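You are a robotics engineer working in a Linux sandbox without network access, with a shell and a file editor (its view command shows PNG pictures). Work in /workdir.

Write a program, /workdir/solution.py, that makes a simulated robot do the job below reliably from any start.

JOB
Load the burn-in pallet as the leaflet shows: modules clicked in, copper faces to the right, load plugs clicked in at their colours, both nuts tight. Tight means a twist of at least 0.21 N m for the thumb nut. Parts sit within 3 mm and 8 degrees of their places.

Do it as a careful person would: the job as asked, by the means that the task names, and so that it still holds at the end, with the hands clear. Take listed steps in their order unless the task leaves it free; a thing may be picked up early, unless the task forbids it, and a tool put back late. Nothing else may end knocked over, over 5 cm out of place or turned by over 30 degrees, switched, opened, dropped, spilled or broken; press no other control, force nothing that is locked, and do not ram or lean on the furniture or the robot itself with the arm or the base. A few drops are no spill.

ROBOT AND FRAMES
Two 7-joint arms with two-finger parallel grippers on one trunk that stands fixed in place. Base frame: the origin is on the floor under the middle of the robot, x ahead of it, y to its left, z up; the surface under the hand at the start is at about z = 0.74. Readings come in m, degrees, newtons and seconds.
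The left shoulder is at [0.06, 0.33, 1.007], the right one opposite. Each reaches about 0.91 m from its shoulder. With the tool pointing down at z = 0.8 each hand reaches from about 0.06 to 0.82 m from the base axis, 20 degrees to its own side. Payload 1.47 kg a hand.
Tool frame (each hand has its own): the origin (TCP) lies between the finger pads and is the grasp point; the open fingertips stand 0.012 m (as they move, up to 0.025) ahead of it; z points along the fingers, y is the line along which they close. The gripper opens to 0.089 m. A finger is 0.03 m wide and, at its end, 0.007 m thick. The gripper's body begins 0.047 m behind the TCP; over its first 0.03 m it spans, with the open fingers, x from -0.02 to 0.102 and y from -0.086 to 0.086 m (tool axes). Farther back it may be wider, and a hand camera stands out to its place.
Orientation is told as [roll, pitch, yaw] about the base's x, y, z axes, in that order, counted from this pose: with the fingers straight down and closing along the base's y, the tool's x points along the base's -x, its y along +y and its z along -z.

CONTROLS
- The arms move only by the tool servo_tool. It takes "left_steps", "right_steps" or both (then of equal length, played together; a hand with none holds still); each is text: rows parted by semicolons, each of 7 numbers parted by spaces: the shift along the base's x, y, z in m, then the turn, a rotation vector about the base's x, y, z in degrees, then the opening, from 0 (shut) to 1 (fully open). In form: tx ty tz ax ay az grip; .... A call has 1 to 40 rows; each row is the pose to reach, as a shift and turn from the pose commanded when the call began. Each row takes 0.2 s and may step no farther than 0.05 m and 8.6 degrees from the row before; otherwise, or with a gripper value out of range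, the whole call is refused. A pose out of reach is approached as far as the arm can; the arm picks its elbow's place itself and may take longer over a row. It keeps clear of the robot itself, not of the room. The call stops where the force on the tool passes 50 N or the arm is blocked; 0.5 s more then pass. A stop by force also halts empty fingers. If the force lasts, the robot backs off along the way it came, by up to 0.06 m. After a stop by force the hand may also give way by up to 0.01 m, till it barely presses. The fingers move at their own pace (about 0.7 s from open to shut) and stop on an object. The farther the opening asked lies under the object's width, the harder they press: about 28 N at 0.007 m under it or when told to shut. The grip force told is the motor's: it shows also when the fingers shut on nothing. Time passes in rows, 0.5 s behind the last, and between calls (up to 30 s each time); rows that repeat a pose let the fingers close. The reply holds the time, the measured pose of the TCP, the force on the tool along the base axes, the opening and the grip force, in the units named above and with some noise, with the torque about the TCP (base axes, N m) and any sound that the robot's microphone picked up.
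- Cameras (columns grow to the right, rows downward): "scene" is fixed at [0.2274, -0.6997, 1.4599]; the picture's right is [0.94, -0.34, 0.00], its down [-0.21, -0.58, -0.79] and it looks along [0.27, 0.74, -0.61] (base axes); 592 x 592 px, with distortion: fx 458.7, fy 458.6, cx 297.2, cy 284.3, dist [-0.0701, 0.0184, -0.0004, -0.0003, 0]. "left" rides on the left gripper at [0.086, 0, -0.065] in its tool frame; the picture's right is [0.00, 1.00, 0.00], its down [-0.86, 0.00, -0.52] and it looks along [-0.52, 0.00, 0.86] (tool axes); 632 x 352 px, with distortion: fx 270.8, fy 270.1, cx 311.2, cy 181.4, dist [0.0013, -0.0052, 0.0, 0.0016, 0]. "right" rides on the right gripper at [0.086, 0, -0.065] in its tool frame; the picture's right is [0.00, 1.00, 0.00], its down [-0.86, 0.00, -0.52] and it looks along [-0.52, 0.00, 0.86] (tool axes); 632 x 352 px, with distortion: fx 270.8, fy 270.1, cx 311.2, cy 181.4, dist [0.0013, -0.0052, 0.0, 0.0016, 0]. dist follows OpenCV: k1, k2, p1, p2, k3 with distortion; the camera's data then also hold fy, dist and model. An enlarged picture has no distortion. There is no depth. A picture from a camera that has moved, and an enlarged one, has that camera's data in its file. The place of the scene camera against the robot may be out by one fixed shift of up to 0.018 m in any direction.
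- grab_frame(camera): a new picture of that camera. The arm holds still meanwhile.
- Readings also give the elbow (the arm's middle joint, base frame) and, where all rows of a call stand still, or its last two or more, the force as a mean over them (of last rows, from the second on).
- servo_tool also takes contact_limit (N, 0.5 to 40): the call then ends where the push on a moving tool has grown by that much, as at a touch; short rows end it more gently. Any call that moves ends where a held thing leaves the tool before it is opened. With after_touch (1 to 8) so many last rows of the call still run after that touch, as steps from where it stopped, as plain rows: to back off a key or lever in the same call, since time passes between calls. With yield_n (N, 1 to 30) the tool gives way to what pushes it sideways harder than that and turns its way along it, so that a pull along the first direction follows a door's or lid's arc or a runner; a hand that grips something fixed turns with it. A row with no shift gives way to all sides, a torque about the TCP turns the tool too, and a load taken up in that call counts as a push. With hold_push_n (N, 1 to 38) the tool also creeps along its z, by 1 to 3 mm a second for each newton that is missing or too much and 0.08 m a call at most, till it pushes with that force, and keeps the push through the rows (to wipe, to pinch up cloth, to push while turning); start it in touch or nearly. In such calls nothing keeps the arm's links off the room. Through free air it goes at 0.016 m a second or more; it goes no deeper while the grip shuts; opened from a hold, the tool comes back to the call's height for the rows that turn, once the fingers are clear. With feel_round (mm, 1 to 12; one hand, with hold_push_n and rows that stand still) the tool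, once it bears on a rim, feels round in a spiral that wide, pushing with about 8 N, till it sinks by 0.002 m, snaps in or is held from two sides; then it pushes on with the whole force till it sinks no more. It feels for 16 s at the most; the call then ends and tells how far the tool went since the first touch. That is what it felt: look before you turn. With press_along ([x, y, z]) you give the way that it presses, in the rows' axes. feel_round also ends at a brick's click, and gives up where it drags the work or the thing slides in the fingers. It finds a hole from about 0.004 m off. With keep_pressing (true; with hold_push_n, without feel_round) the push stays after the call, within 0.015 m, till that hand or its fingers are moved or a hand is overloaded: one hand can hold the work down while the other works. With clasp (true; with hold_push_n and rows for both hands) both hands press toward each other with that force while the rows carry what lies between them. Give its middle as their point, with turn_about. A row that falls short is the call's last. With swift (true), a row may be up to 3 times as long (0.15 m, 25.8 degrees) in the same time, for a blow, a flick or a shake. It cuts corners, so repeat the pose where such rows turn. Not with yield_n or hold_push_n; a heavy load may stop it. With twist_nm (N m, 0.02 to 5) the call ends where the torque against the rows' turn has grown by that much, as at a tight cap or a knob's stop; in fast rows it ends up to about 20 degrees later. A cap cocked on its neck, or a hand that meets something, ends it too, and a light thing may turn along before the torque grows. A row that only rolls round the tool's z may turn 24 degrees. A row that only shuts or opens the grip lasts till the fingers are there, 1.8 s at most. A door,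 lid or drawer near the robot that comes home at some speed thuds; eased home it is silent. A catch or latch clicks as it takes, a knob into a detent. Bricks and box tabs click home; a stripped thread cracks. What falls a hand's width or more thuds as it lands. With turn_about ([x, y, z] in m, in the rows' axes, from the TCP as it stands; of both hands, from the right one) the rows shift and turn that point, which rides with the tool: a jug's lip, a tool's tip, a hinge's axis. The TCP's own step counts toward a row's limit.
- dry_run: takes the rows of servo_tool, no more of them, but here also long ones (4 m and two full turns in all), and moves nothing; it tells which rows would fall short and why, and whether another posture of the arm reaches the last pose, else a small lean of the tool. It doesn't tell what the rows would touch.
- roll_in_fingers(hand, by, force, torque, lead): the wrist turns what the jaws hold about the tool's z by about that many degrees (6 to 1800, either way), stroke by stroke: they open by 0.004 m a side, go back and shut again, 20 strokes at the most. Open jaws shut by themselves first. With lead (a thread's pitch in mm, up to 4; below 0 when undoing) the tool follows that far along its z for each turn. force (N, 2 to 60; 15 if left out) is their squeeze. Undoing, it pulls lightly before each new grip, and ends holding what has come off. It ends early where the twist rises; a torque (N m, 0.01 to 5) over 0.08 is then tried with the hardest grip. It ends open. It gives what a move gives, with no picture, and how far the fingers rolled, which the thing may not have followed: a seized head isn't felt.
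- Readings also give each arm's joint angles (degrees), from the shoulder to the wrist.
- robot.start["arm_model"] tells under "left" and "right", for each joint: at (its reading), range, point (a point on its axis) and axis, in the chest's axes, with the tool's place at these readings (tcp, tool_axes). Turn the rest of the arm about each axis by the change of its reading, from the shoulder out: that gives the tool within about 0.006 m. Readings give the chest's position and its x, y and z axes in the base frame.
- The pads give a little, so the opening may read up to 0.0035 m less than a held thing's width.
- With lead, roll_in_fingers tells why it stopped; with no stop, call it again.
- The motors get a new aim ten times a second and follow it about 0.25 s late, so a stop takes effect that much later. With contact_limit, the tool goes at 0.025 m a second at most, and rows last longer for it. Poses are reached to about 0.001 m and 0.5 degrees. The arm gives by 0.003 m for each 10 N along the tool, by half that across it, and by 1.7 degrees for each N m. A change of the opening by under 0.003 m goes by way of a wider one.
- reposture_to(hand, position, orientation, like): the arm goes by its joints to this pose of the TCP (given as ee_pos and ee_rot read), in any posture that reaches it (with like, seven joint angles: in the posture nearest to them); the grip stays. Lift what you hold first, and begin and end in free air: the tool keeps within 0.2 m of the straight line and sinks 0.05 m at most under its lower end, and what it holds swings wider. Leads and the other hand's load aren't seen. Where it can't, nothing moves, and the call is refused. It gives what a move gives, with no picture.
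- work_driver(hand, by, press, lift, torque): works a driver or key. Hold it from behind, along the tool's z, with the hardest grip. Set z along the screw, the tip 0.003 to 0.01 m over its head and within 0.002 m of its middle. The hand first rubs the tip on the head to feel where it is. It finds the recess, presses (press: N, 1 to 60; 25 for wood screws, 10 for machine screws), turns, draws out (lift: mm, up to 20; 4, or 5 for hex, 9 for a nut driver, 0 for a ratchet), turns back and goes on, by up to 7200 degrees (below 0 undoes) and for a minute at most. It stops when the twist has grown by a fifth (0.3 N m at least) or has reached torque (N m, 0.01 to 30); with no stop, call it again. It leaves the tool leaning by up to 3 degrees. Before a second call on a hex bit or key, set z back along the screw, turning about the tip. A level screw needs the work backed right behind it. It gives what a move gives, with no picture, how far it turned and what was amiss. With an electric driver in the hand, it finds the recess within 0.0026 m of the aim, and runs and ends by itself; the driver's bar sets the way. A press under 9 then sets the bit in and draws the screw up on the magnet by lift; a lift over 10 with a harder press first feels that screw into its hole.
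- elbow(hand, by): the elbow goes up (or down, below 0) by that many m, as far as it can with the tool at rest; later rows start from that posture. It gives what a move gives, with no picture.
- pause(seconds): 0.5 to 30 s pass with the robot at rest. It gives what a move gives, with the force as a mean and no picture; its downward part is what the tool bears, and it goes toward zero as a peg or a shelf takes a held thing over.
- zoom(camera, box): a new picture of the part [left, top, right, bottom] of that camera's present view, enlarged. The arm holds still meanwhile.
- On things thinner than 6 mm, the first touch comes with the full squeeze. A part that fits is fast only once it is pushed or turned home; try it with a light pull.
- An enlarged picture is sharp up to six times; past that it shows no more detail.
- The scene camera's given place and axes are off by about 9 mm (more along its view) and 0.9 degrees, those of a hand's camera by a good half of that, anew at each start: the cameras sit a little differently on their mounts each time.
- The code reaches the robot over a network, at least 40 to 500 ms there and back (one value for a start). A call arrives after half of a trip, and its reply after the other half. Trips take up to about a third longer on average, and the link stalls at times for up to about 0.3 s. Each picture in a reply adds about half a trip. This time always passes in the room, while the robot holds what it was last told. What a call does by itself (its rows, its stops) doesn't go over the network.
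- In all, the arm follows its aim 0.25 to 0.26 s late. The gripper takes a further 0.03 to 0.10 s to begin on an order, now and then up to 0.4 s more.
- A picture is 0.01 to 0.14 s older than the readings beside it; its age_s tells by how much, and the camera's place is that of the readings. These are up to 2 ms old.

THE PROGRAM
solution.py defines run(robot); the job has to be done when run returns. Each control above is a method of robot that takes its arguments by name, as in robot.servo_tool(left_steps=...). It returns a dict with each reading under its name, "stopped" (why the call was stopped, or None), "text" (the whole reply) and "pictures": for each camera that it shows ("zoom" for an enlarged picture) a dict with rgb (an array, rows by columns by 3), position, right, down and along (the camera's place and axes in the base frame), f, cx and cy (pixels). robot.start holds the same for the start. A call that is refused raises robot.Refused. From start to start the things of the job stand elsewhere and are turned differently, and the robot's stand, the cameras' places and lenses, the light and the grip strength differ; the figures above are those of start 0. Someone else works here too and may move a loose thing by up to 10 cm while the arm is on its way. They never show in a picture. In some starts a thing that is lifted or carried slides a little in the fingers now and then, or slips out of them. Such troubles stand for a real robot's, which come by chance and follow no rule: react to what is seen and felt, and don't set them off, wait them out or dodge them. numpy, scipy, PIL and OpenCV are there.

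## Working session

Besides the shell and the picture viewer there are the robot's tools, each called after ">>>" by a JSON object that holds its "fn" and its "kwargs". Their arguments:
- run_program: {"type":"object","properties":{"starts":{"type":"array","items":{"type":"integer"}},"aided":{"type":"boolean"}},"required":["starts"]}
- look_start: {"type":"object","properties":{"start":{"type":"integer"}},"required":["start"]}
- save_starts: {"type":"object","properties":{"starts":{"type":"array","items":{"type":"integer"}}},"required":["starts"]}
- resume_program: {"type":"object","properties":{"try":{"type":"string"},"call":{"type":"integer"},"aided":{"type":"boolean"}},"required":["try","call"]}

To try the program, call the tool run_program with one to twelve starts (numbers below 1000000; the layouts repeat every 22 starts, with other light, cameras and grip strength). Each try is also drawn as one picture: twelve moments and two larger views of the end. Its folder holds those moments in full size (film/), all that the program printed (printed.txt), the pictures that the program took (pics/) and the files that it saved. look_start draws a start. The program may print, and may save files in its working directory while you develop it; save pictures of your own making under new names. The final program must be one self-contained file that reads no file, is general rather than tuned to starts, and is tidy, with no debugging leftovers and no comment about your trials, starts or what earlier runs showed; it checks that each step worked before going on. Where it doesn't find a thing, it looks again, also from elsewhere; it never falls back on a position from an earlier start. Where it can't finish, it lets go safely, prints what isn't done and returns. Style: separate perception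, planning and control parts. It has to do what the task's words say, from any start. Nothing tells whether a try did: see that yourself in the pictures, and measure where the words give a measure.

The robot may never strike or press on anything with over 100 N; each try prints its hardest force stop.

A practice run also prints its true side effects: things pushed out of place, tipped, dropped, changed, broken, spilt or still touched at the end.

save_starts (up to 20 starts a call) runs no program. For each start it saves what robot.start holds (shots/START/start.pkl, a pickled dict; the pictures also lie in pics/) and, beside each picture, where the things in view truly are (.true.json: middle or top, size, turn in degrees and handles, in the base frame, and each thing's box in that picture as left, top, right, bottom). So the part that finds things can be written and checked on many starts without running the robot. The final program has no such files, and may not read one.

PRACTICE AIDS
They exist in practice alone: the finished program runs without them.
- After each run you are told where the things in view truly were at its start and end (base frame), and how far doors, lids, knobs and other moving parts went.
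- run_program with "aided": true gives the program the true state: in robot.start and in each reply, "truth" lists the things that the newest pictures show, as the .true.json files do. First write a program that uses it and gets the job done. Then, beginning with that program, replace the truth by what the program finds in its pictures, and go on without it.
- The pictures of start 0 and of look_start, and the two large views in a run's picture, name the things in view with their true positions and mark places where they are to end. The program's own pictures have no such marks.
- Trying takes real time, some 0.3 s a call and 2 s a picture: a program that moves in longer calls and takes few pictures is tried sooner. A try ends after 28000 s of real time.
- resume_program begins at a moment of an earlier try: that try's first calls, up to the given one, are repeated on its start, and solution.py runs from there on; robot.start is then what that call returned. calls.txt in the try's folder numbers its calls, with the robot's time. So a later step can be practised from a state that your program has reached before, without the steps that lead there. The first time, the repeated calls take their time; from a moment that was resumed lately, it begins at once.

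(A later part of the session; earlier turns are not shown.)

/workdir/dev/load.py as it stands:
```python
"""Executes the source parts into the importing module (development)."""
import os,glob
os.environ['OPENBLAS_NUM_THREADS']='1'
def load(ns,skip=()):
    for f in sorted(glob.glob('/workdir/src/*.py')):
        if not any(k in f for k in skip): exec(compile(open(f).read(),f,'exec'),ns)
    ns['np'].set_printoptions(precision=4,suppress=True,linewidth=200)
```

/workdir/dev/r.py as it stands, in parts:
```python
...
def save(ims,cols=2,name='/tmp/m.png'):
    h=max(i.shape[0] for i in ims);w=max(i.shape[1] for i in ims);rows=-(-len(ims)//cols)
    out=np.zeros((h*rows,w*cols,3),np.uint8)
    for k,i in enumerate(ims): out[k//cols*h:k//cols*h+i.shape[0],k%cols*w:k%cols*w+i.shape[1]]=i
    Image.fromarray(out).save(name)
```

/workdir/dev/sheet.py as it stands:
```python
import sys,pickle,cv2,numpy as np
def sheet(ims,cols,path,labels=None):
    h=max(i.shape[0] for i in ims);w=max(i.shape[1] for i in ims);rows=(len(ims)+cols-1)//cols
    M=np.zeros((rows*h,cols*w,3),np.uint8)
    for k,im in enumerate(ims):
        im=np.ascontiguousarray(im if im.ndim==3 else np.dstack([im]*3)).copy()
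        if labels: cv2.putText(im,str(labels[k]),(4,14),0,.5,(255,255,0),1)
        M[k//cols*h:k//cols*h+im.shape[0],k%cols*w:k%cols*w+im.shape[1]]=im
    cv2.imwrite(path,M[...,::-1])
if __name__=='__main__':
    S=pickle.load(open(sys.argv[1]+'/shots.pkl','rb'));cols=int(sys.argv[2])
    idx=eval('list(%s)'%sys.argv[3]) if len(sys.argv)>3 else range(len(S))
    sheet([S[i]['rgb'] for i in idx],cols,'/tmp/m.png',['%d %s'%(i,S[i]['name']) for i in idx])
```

View /workdir/runs/024_start4405/film.png

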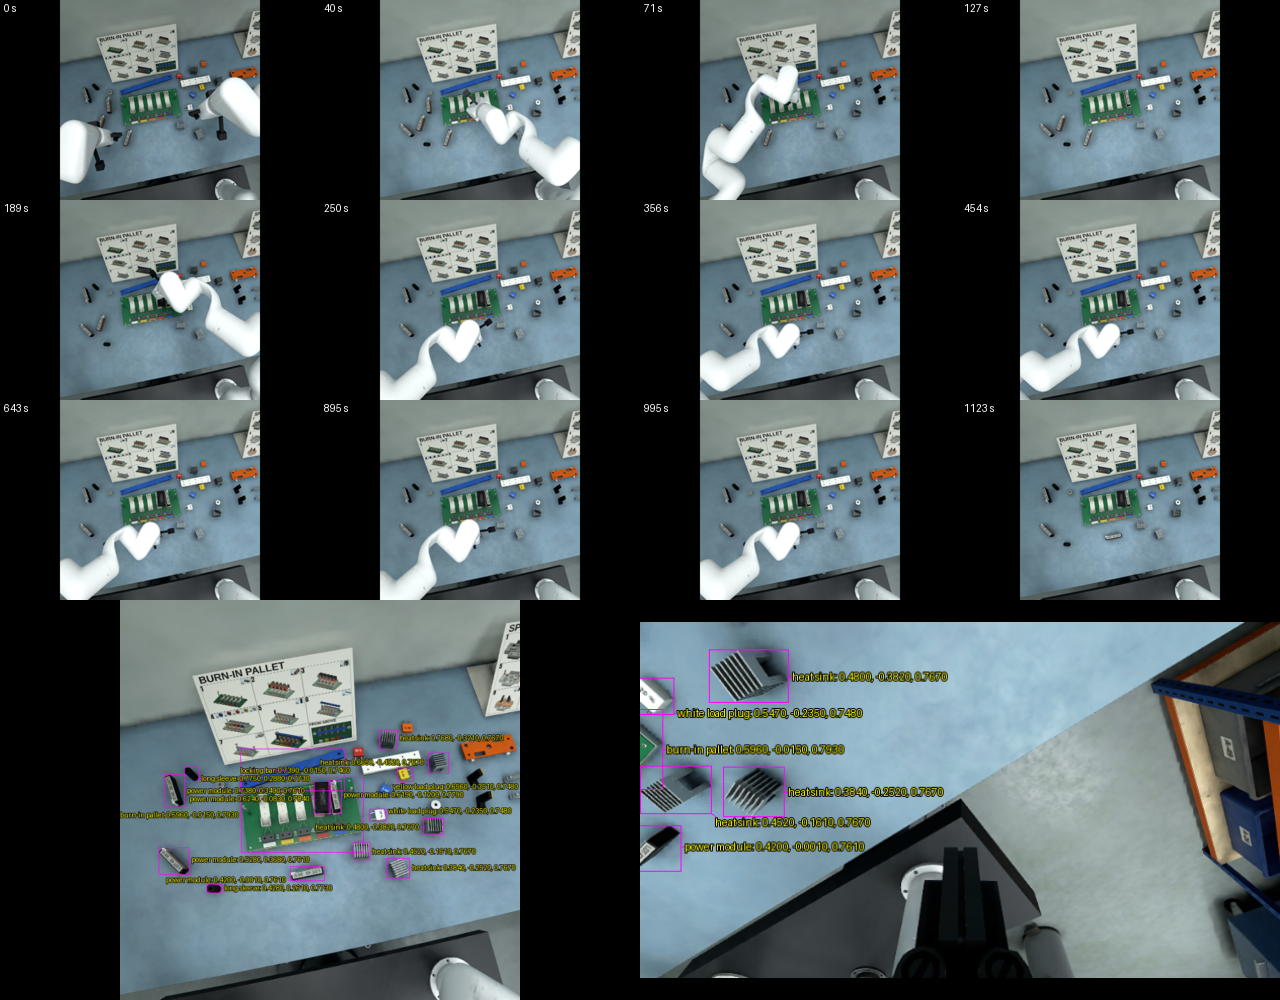

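```bash
cd /workdir; cut -c1-150 runs/024_start4405/calls.txt | sed -n 55,150p; ls runs/024_start4405/pics | head -150 | tr '\n' ' '
```

```text
55 109.6 s servo_tool
56 109.7 s zoom
57 113.2 s servo_tool
58 117.1 s servo_tool
59 118.0 s servo_tool
60 119.2 s servo_tool
61 122.2 s servo_tool
62 127.0 s servo_tool
63 128.3 s reposture_to
64 133.7 s servo_tool
65 136.9 s servo_tool
66 137.0 s zoom
67 140.1 s servo_tool
68 141.6 s servo_tool
69 141.6 s zoom
70 143.1 s servo_tool
71 146.3 s servo_tool
72 147.2 s servo_tool
73 151.2 s servo_tool
74 154.8 s reposture_to
75 158.5 s servo_tool
76 158.6 s zoom
77 161.4 s servo_tool
78 162.4 s servo_tool
79 162.5 s zoom
80 168.6 s servo_tool
81 169.6 s servo_tool
82 169.7 s zoom
83 177.8 s servo_tool
84 177.9 s zoom
85 184.1 s servo_tool
86 184.3 s zoom
87 188.8 s servo_tool
88 188.8 s zoom
89 206.4 s servo_tool
90 207.3 s reposture_to
91 210.7 s servo_tool
92 213.8 s servo_tool
93 213.9 s zoom
94 217.1 s servo_tool
95 218.5 s servo_tool
96 218.6 s zoom
97 220.1 s servo_tool
98 224.7 s servo_tool
99 229.3 s servo_tool
100 229.4 s zoom
101 232.3 s servo_tool
102 233.7 s servo_tool
103 235.9 s servo_tool
104 249.6 s servo_tool
105 251.0 s servo_tool
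106 254.2 s servo_tool
107 254.3 s zoom
108 257.4 s servo_tool
109 258.8 s servo_tool
110 259.0 s zoom
111 260.5 s servo_tool
112 262.3 s servo_tool
113 266.7 s servo_tool
114 266.8 s zoom
115 269.7 s servo_tool
116 270.9 s servo_tool
117 273.2 s servo_tool
118 283.6 s servo_tool
119 286.8 s servo_tool
120 286.9 s zoom
121 290.0 s servo_tool
122 291.4 s servo_tool
123 291.6 s zoom
124 293.0 s servo_tool
125 294.9 s servo_tool
126 299.3 s servo_tool
127 299.4 s zoom
128 302.3 s servo_tool
129 303.5 s servo_tool
130 305.8 s servo_tool
131 317.4 s servo_tool
132 320.6 s servo_tool
133 320.7 s zoom
134 323.8 s servo_tool
135 325.2 s servo_tool
136 325.3 s zoom
137 326.8 s servo_tool
138 328.6 s servo_tool
139 333.1 s servo_tool
140 333.1 s zoom
141 336.0 s servo_tool
142 337.2 s servo_tool
143 339.4 s servo_tool
144 349.6 s servo_tool
145 352.9 s servo_tool
146 353.0 s zoom
147 356.3 s servo_tool
148 357.7 s servo_tool
149 357.8 s zoom
150 359.3 s servo_tool
000_left.json 000_left.png 000_right.json 000_right.png 000_scene.json 000_scene.png 005_zoom.json 005_zoom.png 007_zoom.json 007_zoom.png 010_zoom.json 010_zoom.png 012_zoom.json 012_zoom.png 014_zoom.json 014_zoom.png 017_zoom.json 017_zoom.png 022_zoom.json 022_zoom.png 024_zoom.json 024_zoom.png 026_zoom.json 026_zoom.png 029_zoom.json 029_zoom.png 031_zoom.json 031_zoom.png 033_zoom.json 033_zoom.png 036_zoom.json 036_zoom.png 038_zoom.json 038_zoom.png 041_zoom.json 041_zoom.png 043_zoom.json 043_zoom.png 049_zoom.json 049_zoom.png 051_zoom.json 051_zoom.png 054_zoom.json 054_zoom.png 056_zoom.json 056_zoom.png 060_zoom.json 060_zoom.png 064_zoom.json 064_zoom.png 069_zoom.json 069_zoom.png 083_zoom.json 083_zoom.png 086_zoom.json 086_zoom.png 095_zoom.json 095_zoom.png 098_zoom.json 098_zoom.png 102_zoom.json 102_zoom.png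 105_zoom.json 105_zoom.png 107_zoom.json 107_zoom.png 110_zoom.json 110_zoom.png 116_zoom.json 116_zoom.png 120_zoom.json 120_zoom.png 124_zoom.json 124_zoom.png 133_zoom.json 133_zoom.png 136_zoom.json 136_zoom.png 141_zoom.json 141_zoom.png 148_zoom.json 148_zoom.png 151_zoom.json 151_zoom.png 156_zoom.json 156_zoom.png 163_zoom.json 163_zoom.png 166_zoom.json 166_zoom.png 170_zoom.json 170_zoom.png 177_zoom.json 177_zoom.png 181_zoom.json 181_zoom.png 185_zoom.json 185_zoom.png 192_zoom.json 192_zoom.png 195_zoom.json 195_zoom.png 199_zoom.json 199_zoom.png 206_zoom.json 206_zoom.png 209_zoom.json 209_zoom.png 214_zoom.json 214_zoom.png 220_zoom.json 220_zoom.png 224_zoom.json 224_zoom.png 228_zoom.json 228_zoom.png 235_zoom.json 235_zoom.png 238_zoom.json 238_zoom.png 242_zoom.json 242_zoom.png 249_zoom.json 249_zoom.png 252_zoom.json 252_zoom.png 256_zoom.json 256_zoom.png 263_zoom.json 263_zoom.png 266_zoom.json 266_zoom.png 270_zoom.json 270_zoom.png 277_zoom.json 277_zoom.png 280_zoom.json 280_zoom.png 284_zoom.json 284_zoom.png 291_zoom.json 291_zoom.png 294_zoom.json 294_zoom.png 298_zoom.json 298_zoom.png 305_zoom.json 305_zoom.png 308_zoom.json 308_zoom.png 
```

```bash
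cd /workdir; cat dev/harness.py; cat dev/build.py; cat dev/r.py; cat dev/d.py
```

```text
def tilt_of(R): return np.degrees(np.arccos(np.clip(-R[2, 2], -1, 1)))


# ---- development harness (not part of the final program) ----
import os as _os, pickle as _pickle, time as _time, traceback as _tb, functools as _ft
np.set_printoptions(precision=1, suppress=True, linewidth=220)
_KINDS = {k.name: k for k in (PALLET, RACK, *PARTS)}


def _f(v):
    if isinstance(v, Pose): return 'P(%s y%.1f t%.1f)' % (' '.join('%.1f' % x for x in v.p * 1e3), split_rotation(v.R)[1] if v.R[2, 2] < 0 else v.yaw, min(tilt_of(v.R), 180 - tilt_of(v.R)))
    if isinstance(v, Thing): return '%s@%s' % (v, _f(v.pose))
    if isinstance(v, Stop): return 'Stop(%s o%.0f%s)' % (_f(v.tool), v.opening * 1e3, ' out %s' % (v.way_out * 1e3) if v.way_out[:2].any() else '')
    if isinstance(v, Carry): return 'Carry(%s %s w%.0f c%.1f %s %s)' % (v.use, v.hand, v.width * 1e3, v.cost, _f(v.pick), _f(v.place))
    if isinstance(v, Kind): return v.name
    if isinstance(v, (float, np.floating)): return '%.3f' % v
    if isinstance(v, np.ndarray): return str(v * 1e3) if v.size < 5 else 'arr'
    if isinstance(v, (list, tuple)): return '[%s]' % ' '.join(map(_f, v)) if len(v) < 4 else '[%d]' % len(v)
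    if isinstance(v, (str, int, bool, np.bool_, np.integer)) or v is None: return str(v)
    return '.'


def _d(a, b, about=np.zeros(3)):
    return 'd%s r%s' % ((b(about) - a(about)) * 1e3, rotation_vector(b.R @ a.R.T))


class _Spy:
    def __init__(s, robot):
        s.r, s.start, s.Refused, s.n, s.t = robot, robot.start, robot.Refused, 0, 0
        s.f, s.rec, s.truth, s.job, s.t0 = open('log.txt', 'w'), open('replies.pkl', 'wb'), [], None, _time.time()

    torque = False
    def log(s, *a): print(*a, file=s.f, flush=True)

    def __getattr__(s, name):
        def call(**kw):
            s.n += 1
            try: r = getattr(s.r, name)(**kw)
            except s.Refused as e:
                s.log('  #%d %s REFUSED %s' % (s.n, name, e)); raise
            _pickle.dump((s.n, name, kw, {k: v for k, v in r.items() if k not in ('pictures', 'arm_model')}), s.rec); s.rec.flush()
            if r.get('truth'): s.truth = r['truth']
            h = kw.get('hand') or kw.get('camera') or ('left' if 'left_steps' in kw else 'right')
            if name == 'zoom': s.log('  #%d zoom %s' % (s.n, h[0]), r.get('heard') or ''); return r
            s.t = r['time_s']
            if s.torque: s.log('  = torque', r[h + '_ft_torque'], r['stopped'])
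            rows = kw.get(h + '_steps', '').count(';') + 1
            opts = ' '.join('%s=%s' % (k[:7], v) for k, v in kw.items() if k in ('contact_limit', 'hold_push_n', 'feel_round', 'by', 'twist_nm'))
            more = [l[:150] for l in r['text'].split('\n') if not l.startswith(('left_', 'right_', 'chest', 'time_s', 'left joints', 'right joints', 'stops so far', 'truth'))]
            more = [l.replace('the force on the tool changed by as much as was asked; the commanded pose now lies on the row\'s line, as far along as the tool got', 'TOUCH')[:130] for l in more]
            s.log('  #%d %.0fs %s %s n%d %s' % (s.n, s.t, name[:5], h[0], rows, opts), np.array(r[h + '_ee_pos']) * 1e3, r[h + '_ee_rot'], 'F', np.array(r.get(h + '_mean force') or r[h + '_force']), 'w%.1f' % (r[h + '_gripper_width'] * 1e3), 'q', np.int32(r[h + '_joint angles']) if name[:5] == 'repos' or rows > 12 else '', more or '')
            return r
        return call


def _state(job):
    B, m = job.bench, job.mover
    return dict(floor=B.floor, sockets=B.sockets, surface=np.packbits(B.surface), foreign=np.packbits(B.foreign), leaflets=np.uint8(B.leaflets * 500), clutter=np.uint8(B.clutter * 500 + .5),
                things=[(x.kind.name, x.pose.p, x.pose.R, x.colour, x.holder and x.holder.kind.name) for x in B.things], active=m.arm and m.arm.hand,
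                arms={h: dict(mount=(a.camera.mount.p, a.camera.mount.R), shift=a.camera.shift, gains=a.camera.gains, aim=(a.aim.p, a.aim.R), doubt=a.doubt, clicks=a.clicks, opening=a.opening, offsets=a.offsets) for h, a in m.arms.items()})


def _restore(job, D):
    th, m = D['things'], job.mover
    B = m.bench = Bench(Pose(*th[0][1:3]), D['sockets']); B.floor = D['floor']
    B.surface = np.unpackbits(D['surface'])[:B.surface.size].reshape(B.surface.shape) > 0
    B.leaflets, B.clutter = np.float32(D['leaflets']) / 500, np.float32(D['clutter']) / 500
    first = _pickle.load(open('/workdir/runs/%s/state_%d.pkl' % (DEV['try'], min(int(p[6:-4]) for p in _os.listdir('/workdir/runs/' + DEV['try']) if p.startswith('state_'))), 'rb'))
    B.clutter, now = np.float32(first['clutter']) / 500, B.clutter; B.map_foreign(); B.clutter = now
    things = [Thing(_KINDS[name], Pose(p, R), c) for name, p, R, c, h in th[1:]]
    B.things += things
    for t, e in zip(things, th[1:]): t.holder = B.of_kind(_KINDS[e[4]])[0] if e[4] else None
    for h, a in m.arms.items():
        d = D['arms'][h]; a.camera.mount, a.camera.shift, a.camera.gains = Pose(*d['mount']), d['shift'], d['gains']
        a.aim, a.doubt, a.opening, a.offsets = Pose(*d['aim']), d['doubt'], d['opening'], d['offsets']; a.clicks = d.get('clicks', 0)
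    m.arm = D['active'] and m.arms[D['active']]


def _trace(spy, owner, name, after=None):
    fn = owner[name] if isinstance(owner, dict) else getattr(owner, name)

    @_ft.wraps(fn)
    def traced(*a, **kw):
        t0, args = _time.process_time(), a if isinstance(owner, dict) else a[1:]
        text = ' '.join(_f(v) for v in args)
        if after is None: spy.log('>', name, text)
        try: r = fn(*a, **kw)
        except (Mishap, Stuck) as e:
            if not hasattr(e, 'told'): e.told = 1; spy.log('!! MISHAP', e, _f(getattr(e, 'where', None)))
            raise
        if after: 
            more = after(r, *a)
            if more is not None: spy.log('  =', name, more, 'cpu%.1f' % (_time.process_time() - t0))
        return r
    owner.__setitem__(name, traced) if isinstance(owner, dict) else setattr(owner, name, traced)


def _odd_setup(job, kind, spy):
    """Practice: sets a part down gently in an unusual pose and forgets it."""
    B = job.bench; rng = DEV.setdefault('rng', np.random.default_rng(int(B.pallet.pose.p[0] * 1e7) + DEV.get('seed', 0)))
    things = B.loose(kind, next_seat(B, kind)[1])
    tag = (kind.name, len(B.empty_seats(kind)))
    if not things or kind is BAR or DEV.get('tag') == tag or kind.name not in DEV.get('kinds', kind.name): return
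    DEV['tag'] = tag
    if rng.random() * 100 > DEV['odd']: return
    thing = things[rng.integers(len(things))]; planner = Planner(B, thing); start = planner.start(); relief = B.relief(0.0, without=[thing])
    for _ in range(60):
        on_edge = rng.random() < 0.6
        rest = kind.rests[rng.integers(len(kind.rests))]
        if on_edge:
            k = rng.integers(2); local = rng.uniform(-1, 1, 3) * (170, 85, 0); local[k] = np.sign(local[k]) * ((170, 85)[k] + rng.uniform(2, 7))
            x, y, _ = B.pallet.pose(local * MM)
        else: x, y = rng.uniform(.3, .65), rng.uniform(-.35, .45)
        if not on_edge and rest is kind.rests[0]: continue
        pose = kind.resting(rest, x, y, B.floor + 0.014 * on_edge, rng.uniform(0, 360))
        if FINE_CHART.lookup(relief, pose(part_points(kind))).max() > (0.0145 if on_edge else 0) or x < .27: continue
        carry = plan_carry(start, planner.site(pose))
        if carry:
            spy.log('== ODD', _f(thing), 'edge' * on_edge, _f(pose), 'up', pose.R[2])
            job.handler.run(thing, carry, None)
            job.handler.lose(thing, 'practice pose')


_real_run = run


def run(robot):
    spy, G = _Spy(robot), globals()
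    spy.n = DEV.get('call', 0) if robot.start['time_s'] > 0 else 0

    def truth_of(kind, pose):
        near = [(np.linalg.norm((pose(kind.middle) - t['centre'])[:2]), i) for i, t in enumerate(spy.truth) if kind.name in t['name']]
        if not near or min(near)[0] > .12: return ''
        t = spy.truth[min(near)[1]]
        return 'truth-est %s yaw %s tilt %s' % ((t['centre'] - pose(kind.middle)) * 1e3, t.get('yaw'), t.get('tilt'))
    for owner, names in ((Handler, ('run', 'fit', 'set_down', 'slide', 'screw_on', 'secure')), (Scout, ('survey', 'refresh', 'find', 'find_pallet', 'look_round')), (Mover, ('park',))):
        for name in names: _trace(spy, owner, name)
    _trace(spy, Handler, 'free_hand', lambda r, *a: _f(r) if r else None)
    for name in ('is_fast', 'run_down', 'prove_tight', 'push_home'): _trace(spy, Handler, name, lambda r, *a: str(r))
    _trace(spy, Bench, 'hunt', lambda r, B, kind, colour, views, point, reach: '%s %s at %s reach %.2f views %d -> %s' % (colour, kind.name, _f(point), reach, len(views), ' | '.join('%.2f %s up %s %s' % (m, _f(t.middle), t.pose.R[2] * 100, truth_of(kind, t.pose)) for t in best_guesses(r, .3)[:3] for m in [m for m, u in r if u is t])))
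    _trace(spy, Bench, 'take_in', lambda r, B, t, v: '%s seated %s' % (_f(t), t.holder is not None))
    def slid(r, looks, held, view): return 'n %d %s' % (len(looks.edges), 'same' if r is held else 'SLID ' + _d(view.tool * held, view.tool * r))
    _trace(spy, G, 'pose_in_fingers', slid)
    _trace(spy, G, 'calibrate', lambda r, g, c, o: '%s mount %s' % (_f(r), _d(Pose(), c[0].camera.mount)))
    _trace(spy, G, 'plan_next', lambda r, *a: _f(a[2]))
    def load_spy(r, h):
        L = h.mover.load
        return '%s %s' % (L.thing, truth_of(L.thing.kind, r.tool * L.held))
    _trace(spy, Handler, 'look_at_load', load_spy)
    _trace(spy, G, 'squared_by_pads', lambda r, planned, actual: 'actual %s kept %s' % (_d(planned, actual), _d(planned, r)))
    _trace(spy, Handler, 'insert', lambda r, h, tool, f: '%s off %s clicks %d' % (_f(r), (h.bench.pallet.pose.R.T @ (h.arm.pose.p - tool.p)) * 1e3, h.arm.clicks))
    add = Bench.add
    def add_spy(B, found, views, caution):
        found = list(found); add(B, found, views, caution)
        if found: spy.log('  = add: lacking', [(k.name, len(B.lacking(k))) for k in (RACK, *PARTS) if B.lacking(k)], ' '.join('%s:%.2f%s' % (t.kind.name[-4:], m, '*' * (t in B.things)) for m, t in sorted(found, key=lambda e: -e[0]) if m > .3))
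    Bench.add = add_spy
    last = {}
    settle, follow = G['refit'], Bench.follow_pallet
    def settle_spy(*a, **kw):
        last['fit'] = settle(*a, **kw); last['from'] = a[1]; return last['fit']
    G['refit'] = settle_spy
    told = lambda r, B, t, v, *a: '%s %s views %d match %.2f %s %s' % (t, r, len(v), last['fit'][1], _d(last['from'], last['fit'][0], t.kind.middle), truth_of(t.kind, last['fit'][0]))
    _trace(spy, Bench, 'confirm', told); _trace(spy, Bench, 'shows', told)
    def follow_spy(B, views):
        before = B.pallet.pose; r = follow(B, views); c = B.covers(B.pallet)
        spy.log('  = follow_pallet', r, _d(before, B.pallet.pose), 'sup %.2f n %d' % (edge_support(PALLET.shape, B.pallet.pose, views, c), sum(s.count for s in scan_edges(PALLET.shape, B.pallet.pose, views, MM, c))))
        return r
    Bench.follow_pallet = follow_spy
    advance, do = Job.advance, Job.do
    def advance_spy(job, kind):
        spy.log('== ADVANCE', kind.name, 'call', spy.n, 't %.0f real %.0f cpu %.0f' % (spy.t, _time.time() - spy.t0, _time.process_time()))
        _pickle.dump(_state(job), open('state_%d.pkl' % spy.n, 'wb'))
        DEV['count'] = DEV.get('count', 0) + 1
        if kind.name == DEV.get('until') or DEV['count'] > DEV.get('most', 999) or spy.t > DEV.get('cap', 2600): raise Stuck('dev stop')
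        if DEV.get('odd') and job.bench.empty_seats(kind): _odd_setup(job, kind, spy)
        return advance(job, kind)
    Job.advance = advance_spy
    load_all = Job.load_all
    Job.load_all = lambda job, kind: load_all(job, kind) if kind.name in DEV.get('only', kind.name) else None
    if robot.start['time_s'] > 0:
        Scout.survey = lambda self: None
        def do_resumed(job):
            _restore(job, _pickle.load(open('/workdir/runs/%s/state_%d.pkl' % (DEV['try'], DEV['call']), 'rb')))
            replies = open('/workdir/runs/%s/replies.pkl' % DEV['try'], 'rb')
            while True:
                n, name, kw, r = _pickle.load(replies)
                if name != 'zoom':
                    for a in job.mover.arms.values(): a.reply = r
                if n >= DEV['call']: break
            jump, Arm.jump = Arm.jump, lambda *a: setattr(Arm, 'jump', jump) if a[0].hand == 'right' else None
            do(job)
        Job.do = do_resumed
        if 'left_ee_pos' not in robot.start: spy.start = dict(robot.start, **{h + k: v for h in SHOULDER for k, v in (('_ee_pos', [0, 0, 0]), ('_ee_rot', [0, 0, 0]))})
    def loud(name):
        fn = getattr(Job, name)
        def stage(job):
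            spy.job = job
            try: return fn(job)
            except (Stuck, Mishap): raise
            except Exception:
                spy.log(_tb.format_exc()); print('CRASH', _tb.format_exc()[-600:]); raise
        setattr(Job, name, stage)
    loud('do'); loud('finish')
    proof = Handler.prove_tight
    def proof_spy(h):
        spy.torque = True
        if DEV.get('unscrew') and len(spy.job.tight) == 0 and not DEV.get('did'):
            DEV['did'] = 1; a = h.arm; spy.log('== BREAKAWAY before proof'); a.set_fingers(0.0)
            for k in range(10): a._servo([a.aim.turned(turn(Z_AXIS, 0.25 if k < 6 else 3))] * 2)
            a.aim = a.reading; spy.log('== TIGHTEN')
            for k in range(24): a._servo([a.aim.turned(turn(Z_AXIS, -1.0 if a._read('ft_torque')[2] < .3 else -.15))] * 2)
            a.aim = a.reading
        r = proof(h); spy.torque = False
        return r
    Handler.prove_tight = proof_spy
    try: _real_run(spy)
    except Exception:
        spy.log(_tb.format_exc()); print('CRASH', _tb.format_exc()[-600:])
    import resource; spy.log('== MEM', resource.getrusage(resource.RUSAGE_SELF).ru_maxrss // 1024)
    spy.log('== END t %.0f real %.0f cpu %.0f' % (spy.t, _time.time() - spy.t0, _time.process_time()))
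"""build.py [final | key=value ...]: joins the source parts into solution.py (with the harness unless final)."""
import glob,sys
text='\n\n'.join(open(f).read().rstrip()+'\n' for f in sorted(glob.glob('/workdir/src/*.py')))
if sys.argv[1:]!=['final']:
    dev={k:int(v) if v.isdigit() else v for k,v in (a.split('=') for a in sys.argv[1:])}
    text="import os; os.environ['OPENBLAS_NUM_THREADS']='1'\n"+text+'\nDEV=%r\n'%dev+open('/workdir/dev/harness.py').read()
open('/workdir/solution.py','w').write(text); print(text.count('\n'),'lines')
"""Offline access to a try's recorded calls (development)."""
from d import *
import glob,json,os
from PIL import Image
class Try:
    def __init__(s,name):
        s.dir=glob.glob('/workdir/runs/%s'%name)[0]; s.calls={}
        f=open(s.dir+'/replies.pkl','rb')
        try:
            while True: n,name,kw,r=pickle.load(f); s.calls[n]=(name,kw,r)
        except (EOFError,pickle.UnpicklingError): pass
        s.states=sorted(int(p.split('_')[-1][:-4]) for p in glob.glob(s.dir+'/state_*.pkl'))
    def state(s,n):
        k=max([k for k in s.states if k<=n] or s.states[:1]); return pickle.load(open(s.dir+'/state_%d.pkl'%k,'rb'))
    def bench(s,n):
        D=s.state(n);th=D['things'];B=Bench(Pose(*th[0][1:3]),D['sockets']);B.floor=D['floor']
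        B.surface=np.unpackbits(D['surface'])[:B.surface.size].reshape(B.surface.shape)>0
        B.leaflets,B.clutter=np.float32(D['leaflets'])/500,np.float32(D['clutter'])/500
        things=[Thing(KINDS[name],Pose(p,R),c) for name,p,R,c,h in th[1:]];B.things+=things
        for t,e in zip(things,th[1:]): t.holder=B.of_kind(KINDS[e[4]])[0] if e[4] else None
        return B
    def view(s,n):
        hand=s.calls[n][1]['camera'];d=s.state(n)['arms'][hand]
        files=sorted(glob.glob(s.dir+'/pics/*_zoom.json'),key=lambda p:int(os.path.basename(p).split('_')[0]));zs=[k for k in s.calls if s.calls[k][0]=='zoom']
        p=files[zs.index(n)+len(files)-len(zs) if zs[0]>10 else zs.index(n)];pic=json.load(open(p));pic['rgb']=np.array(Image.open(p[:-4]+'png').convert('RGB'))
        k=max(k for k in s.calls if k<n and s.calls[k][0]!='zoom')
        return View(pic,Camera(Pose(*d['mount']),d['shift'],d['gains']),s.calls[k][2][hand+'_gripper_width'])
    def truth(s,n): return s.calls[n][2].get('truth')
def save(ims,cols=2,name='/tmp/m.png'):
    h=max(i.shape[0] for i in ims);w=max(i.shape[1] for i in ims);rows=-(-len(ims)//cols)
    out=np.zeros((h*rows,w*cols,3),np.uint8)
    for k,i in enumerate(ims): out[k//cols*h:k//cols*h+i.shape[0],k%cols*w:k%cols*w+i.shape[1]]=i
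    Image.fromarray(out).save(name)
"""Offline data access (development)."""
import sys,pickle,time; sys.path.insert(0,'/workdir/dev')
from load import load
load(globals())
from sheet import sheet
def data(n):
    S=pickle.load(open('/workdir/data/shots%d.pkl'%n,'rb'));T=pickle.load(open('/workdir/data/truth%d.pkl'%n,'rb'))
    cams={h:Camera() for h in('left','right')}
    return [View(s,cams[s['cam']],.0888) for s in S],T,cams
def draw(view,things,scale=1,covers=()):
    im=cv2.resize(view.rgb,None,fx=scale,fy=scale,interpolation=cv2.INTER_CUBIC)
    for shape,pose in things:
        P=pose(shape.edges_from(pose.inverse()(view.pose.p))[0]);P=P[view.sees(P,covers)]
        for u,v in view.project(P)[0]: cv2.circle(im,(int(((u+.5)*scale-.5)*16),int(((v+.5)*scale-.5)*16)),10,(255,0,255),-1,cv2.LINE_AA,4)
    return im
def calibrated(n):
    V,T,cams=data(n);r,m=pickle.load(open('/workdir/data/cal.pkl','rb'))[n]
    for h in cams: cams[h].mount=Pose(*m[h])
    return V,T,cams,Pose(*r[0]).toward(Pose(*r[1]),.5)
def prepared(n):
    V,T,cams,P=calibrated(n);r,m=pickle.load(open('/workdir/data/cal.pkl','rb'))[n]
    for i,h in enumerate(cams): cams[h].shift=P.p-r[i][0]; balance_white(V[10*i:10*i+6])
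    return V,T,cams,P
KINDS={k.name:k for k in (PALLET,RACK,*PARTS)}
def bench_of(n):
    D=pickle.load(open('/workdir/data/bench%d.pkl'%n,'rb'));th=D['things']
    B=Bench(Pose(*th[0][1:3]),D['sockets']);B.surface,B.leaflets,B.clutter=D['surface'],D['leaflets'],D['clutter']
    for name,p,R,c,h in th[1:]: B.things.append(Thing(KINDS[name],Pose(p,R),c,B.of_kind(RACK)[0] if h else None))
    return B
def crop(view,thing,size=44,scale=3,over=True,label=''):
    u,v=view.project(thing.middle)[0];im=draw(view,[(thing.kind.shape,thing.pose)] if over else [],scale)
    im=cv2.getRectSubPix(im,(2*size*scale,2*size*scale),(float(u*scale),float(v*scale)));cv2.putText(im,label,(3,14),0,.5,(255,255,0),1);return im
def tilt_of(R): return np.degrees(np.arccos(np.clip(-R[2, 2], -1, 1)))
```

```bash
cd /workdir; python3 -c "
from PIL import Image
ns=['095','098','102','105','107','110']
ims=[Image.open('runs/024_start4405/pics/%s_zoom.png'%n).convert('RGB') for n in ns]
print(ims[0].size)
w,h=ims[0].size
W=Image.new('RGB',(2*w,3*h))
for k,i in enumerate(ims): W.paste(i,(k%2*w,k//2*h))
W.save('/tmp/m.png')
"; cat src/35_hunt.py; cat src/52_mover.py
```

```text
(632, 351)
# =============================================================================
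# Perception: finding a part that has landed in any pose
# =============================================================================

SIGHTS = unit([point for point in grid(range(-4, 5), repeat=3) if np.abs(point).max() == 4])
QUARTER_TURNS = Rotation.create_group("O").as_matrix()
FIRST_SAMPLES = 24000
EDGE_BINS = 16
SAME_PLACE = 0.03
# How far from its place an edge still counts (px), the poses kept, the changes tried on each, and their size (mm).
HUNT_ROUNDS = ((9, 400, 16, 6), (9, 300, 16, 5), (8, 200, 20, 4), (7, 160, 24, 4), (6, 140, 24, 3), (5, 120, 24, 3),
               (4, 80, 32, 2.5), (4, 60, 32, 2), (3, 50, 40, 1.5), (3, 40, 40, 1), (2, 32, 40, 1), (2, 32, 40, 0.6))


def thinned(values, count):
    return values[np.linspace(0, len(values) - 1, count).astype(int)]


@lru_cache
def aspects_of(kind):
    """What shows of a part along each line of sight: edge points, tangents, spots (about its middle) and their tones."""
    aspects = []
    for eye in kind.middle + SIGHTS * (0.2 + 2 * kind.shape.radius):
        points, tangents, _, _, faint = kind.shape.edges_from(eye)
        spots, tones = kind.shape.spots_from(eye)
        if not len(spots):
            spots, tones = kind.middle[None], kind.shape.tones[:1]
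        aspects.append((thinned(points[~faint] - kind.middle, 40), thinned(tangents[~faint], 40), thinned(spots - kind.middle, 12),
                        np.searchsorted(np.unique(kind.shape.tones), thinned(tones, 12))))
    return [np.array(column) for column in zip(*aspects)]


def distances_to(masks, shown):
    """For each pixel the distance to each of some masks; not a number where the view shows nothing."""
    distances = np.dstack([cv2.distanceTransform(np.uint8(~(mask & shown)), cv2.DIST_L2, 3) for mask in masks])
    return np.where(shown[..., None], distances, np.nan)


class Hunt:
    """Tries a great many poses of a part on some views, and improves the best of them round by round.

    The part has to lie between two reliefs: clear of the lower one, and in touch with the upper one.
    Poses are kept as arrays of rotations and middles.
    """

    def __init__(self, kind, colour, views, lower, upper, floor):
        self.kind, self.views, self.reliefs, self.floor = kind, views, (lower, upper), floor
        self.random, self.to_tones, self.to_edges = np.random.default_rng(0), [], []
        bins = np.exp(2j * np.pi * np.arange(EDGE_BINS) / EDGE_BINS)
        for view in views:
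            shown, hsv = np.pad(~view.fingers[2:-2, 2:-2], 2), view.hsv
            self.to_tones.append(distances_to([has_tone(hsv, own_tone(tone, colour)) for tone in np.unique(kind.shape.tones)], shown))
            edges, directions = view.edge_pixels, edge_directions(view.smooth)
            self.to_edges.append(distances_to([edges & (np.abs(np.angle(directions / way)) < 0.6) for way in bins], shown))

    def tinted_points(self, chart):
        """Points over a chart, clear of the known things, that have the part's colours from all sides."""
        places = chart.points().reshape(-1, 2)
        points = np.vstack([np.insert(places, 2, self.floor + height, axis=1) for height in np.arange(0.005, 0.13, 0.006)])
        lower, upper = (FINE_CHART.lookup(relief, points) + self.floor for relief in self.reliefs)
        points = points[(points[:, 2] > lower + 0.002) & (points[:, 2] < upper + 0.05)]
        distances = np.array([view.lookup(to_tones.min(axis=2), points) for view, to_tones in zip(self.views, self.to_tones)])
        return points[(distances < 1).sum(axis=0) - 2 * (distances >= 1).sum(axis=0) >= 2]

    def scores(self, R, middles, reach):
        """How near the edges and colours of each pose lie to those of the views."""
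        total, turned = 0.0, R.transpose(0, 2, 1)
        for view, to_edges, to_tones in zip(self.views, self.to_edges, self.to_tones):
            sights = (np.einsum("kij,ki->kj", R, view.pose.p - middles) @ SIGHTS.T).argmax(axis=1)
            points, tangents, spots, tones = (column[sights] for column in aspects_of(self.kind))
            points, spots = points @ turned + middles[:, None], spots @ turned + middles[:, None]
            bins = np.int32(np.round(np.angle(view.across(points, tangents @ turned)) / np.pi * EDGE_BINS)) % EDGE_BINS
            for distances in (to_edges[(*view.cells(points), bins)], to_tones[(*view.cells(spots), tones)]):
                total += np.nan_to_num(np.maximum(1 - distances / reach, 0), nan=0.5).mean(axis=1)
        return total

    def grounded(self, R, middles):
        """The middles of poses, raised or lowered until the part lies between the reliefs."""
        outline = thinned(self.kind.shape.edges[:, :3], 40) - self.kind.middle
        points = np.vstack([outline, outline[::4] / 3]) @ R.transpose(0, 2, 1) + middles[:, None]
        least, most = ((FINE_CHART.lookup(relief, points) + self.floor - points[..., 2]).max(axis=1) for relief in self.reliefs)
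        return middles + np.clip(0.0, least - MM, most + MM)[:, None] * Z_AXIS

    def changed(self, R, middles, size):
        """Each pose after a random change: a shift, and a turn about the vertical, any turn, or a quarter turn."""
        count, radii = len(R), np.linalg.norm(np.cross(self.kind.corners[:, None] - self.kind.middle, np.eye(3)), axis=2).max(axis=0)
        turns = self.random.normal(size=(count, 3)) * size / radii
        way = self.random.random(count)[:, None]
        turns = np.where(way < 0.35, R[:, 2] * self.random.normal(size=(count, 1)) * size / radii.max(), turns)
        quarters = np.where(way[..., None] > 0.85, self.random.choice(QUARTER_TURNS, count), np.eye(3))
        R = R @ Rotation.from_rotvec(turns).as_matrix() @ quarters
        return R, self.grounded(R, middles + self.random.normal(size=(count, 3)) * size * 0.7)

    def best(self, scores, middles, count):
        """The best poses, with room left for those at other places."""
        order = np.argsort(-scores)
        places = np.unique(np.round(middles[order, :2] / 0.04), axis=0, return_inverse=True)[1].ravel()
        ranks = np.zeros(len(order))
        for place in range(places.max() + 1):
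            ranks[places == place] = np.arange((places == place).sum())
        return order[ranks < count / 4][:count]

    def likely_poses(self, chart):
        seeds = self.tinted_points(chart)
        if not len(seeds):
            return []
        yaws = Rotation.from_rotvec(np.outer(self.random.uniform(0, 2 * np.pi, FIRST_SAMPLES // 2), Z_AXIS)).as_matrix()
        R = np.vstack([yaws @ self.random.choice(self.kind.rests, len(yaws)), Rotation.random(len(yaws), self.random).as_matrix()])
        middles = self.grounded(R, self.random.choice(seeds, len(R)) + self.random.normal(size=(len(R), 3)) * 0.003)
        scores = self.scores(R, middles, HUNT_ROUNDS[0][0])
        for reach, count, changes, size in HUNT_ROUNDS:
            kept = self.best(scores, middles, count)
            samples = self.changed(np.repeat(R[kept], changes, axis=0), np.repeat(middles[kept], changes, axis=0), size * MM)
            samples[0][::changes], samples[1][::changes] = R[kept], middles[kept]
            scores = self.scores(*samples, reach)
            kept = scores.reshape(-1, changes).argmax(axis=1) + np.arange(0, len(scores), changes)
            R, middles, scores = samples[0][kept], samples[1][kept], scores[kept]
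        return [Pose(middles[k] - R[k] @ self.kind.middle, R[k]) for k in self.best(scores, middles, 16)]


def fit_freely(kind, pose, views, covers):
    """The nearby pose, turned and shifted in any way, that best fits the pictures."""
    spin = 0 if kind.is_round else 4
    return fit_shape(kind.shape, pose, views, slack((0.003,) * 3, (4, 4, spin), pose.R), (3, 2, 1.5, 1, 1), covers)


def best_guesses(guesses, least):
    """The things among some guesses (merit, thing) that have more than a least merit: one for each place, the best first."""
    things = []
    for merit, thing in sorted(guesses, key=lambda guess: -guess[0]):
        if merit > least and all(np.linalg.norm(thing.middle - other.middle) > SAME_PLACE for other in things):
            things.append(thing)
    return things
# =============================================================================
# Control: getting about
# =============================================================================


class Mishap(Exception):
    """A step did not work; the bench has to be looked at again round a point."""

    def __init__(self, what, where):
        super().__init__(what)
        self.where = np.array(where)


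class Stuck(Exception):
    """The job cannot be finished."""


@dataclass
class Load:
    """A part in the fingers: its width, its pose in the tool frame, and how it looks to the hand's camera."""
    thing: Thing
    width: float
    held: Pose
    looks: Shape


class Mover:
    """Takes one hand at a time about the bench, with its load, while the other is parked."""

    def __init__(self, robot):
        self.arms = {hand: Arm(robot, hand) for hand in SHOULDER}
        self.arm = self.bench = self.load = None

    def surroundings(self):
        """The points that ride with the tool, the relief that they have to clear, and its floor."""
        arm, load = self.arm, self.load
        points = hand_points(round(max(arm.opening, arm.width), 3), round(arm.width, 3))
        if load:
            points = np.vstack([points, load.held(part_points(load.thing.kind))])
        if not self.bench:
            return points, np.zeros(FINE_CHART.shape), ROUGH_FLOOR
        return points, self.bench.relief(ROUTE_MARGIN, without=[load.thing] if load else []), self.bench.floor

    def use(self, hand):
        if self.arm is not self.arms[hand]:
            self.park()
            self.arm = self.arms[hand]
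        return self.arm

    def park(self):
        if self.arm:
            self._cross(PARKED[self.arm.hand])
            self.arm.jump(PARKED[self.arm.hand])
            self.arm = None

    def check_load(self):
        """Note where the load is now, or raise a mishap if it has left the fingers."""
        load = self.load
        if load:
            load.thing.pose = self.arm.pose * load.held
            if self.arm.width < load.width - 0.006:
                self.load = None
                self.bench.forget(load.thing)
                raise Mishap(f"the {load.thing} slipped out of the fingers", load.thing.middle)

    def _cross(self, goal):
        """Go over everything toward a pose; returns the pose reached, or None if the arm fell short."""
        arm = self.arm
        path = plan_route(arm.hand, arm.target, arm.joints[6], goal, *self.surroundings())
        arrived = arm.follow(path + path[-1:])
        self.check_load()
        return path[-1] if arrived else None

    def go(self, goal):
        """Go to a pose in free air, feeling the way where that lies low."""
        arm = self.arm
        reached = self._cross(goal)
        if not reached or (arm.is_twisted and not self.load):
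            self.park()
            reached = self.use(arm.hand) and self._cross(goal)
        if not reached or (reached.gap(goal)[0] > 0.001 and not arm.creep([goal, goal])):
            self.check_load()
            self.rise()
            raise Mishap("the way is blocked", goal.p)
        self.check_load()

    def hover(self, tool, least=HOVER):
        """Go to just above a pose."""
        self.go(hover_over(tool, *self.surroundings(), least))

    def rise(self, least=0.0):
        """Go straight up until hand and load are clear of everything."""
        start = self.arm.target
        top = hover_over(start, *self.surroundings(), least)
        self.arm.follow([start.toward(top, 0.004 / max(top.p[2] - start.p[2], 0.004)), top, top], STEADY)
        self.check_load()

    def reach_in(self, stop):
        """Feel the way from above to a stop with the fingers open; True if they got there."""
        arm, gate, way = self.arm, stop.gate, unit(stop.way_out)
        arm.creep([gate.raised(arm.target.p[2] - gate.p[2]), gate, *(stop.tool.shifted(FINE * k * way) for k in (3, 2, 1, 0))])
        return dot(arm.pose.p - stop.tool.p, way) < 0.0035

    def withdraw(self, stop):
        """Open the fingers, draw them off the part at a stop, and rise."""
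        arm, self.load = self.arm, None
        arm.set_fingers(stop.opening)
        if stop.way_out[:2].any():
            way = unit(stop.way_out)
            arm.follow([arm.target.shifted(way * max(dot(stop.gate.p - arm.target.p, way), 0.0))], STEADY)
        self.rise(HOVER)

    def look_from(self, pose):
        self.go(pose)
        return self.arm.look()
```

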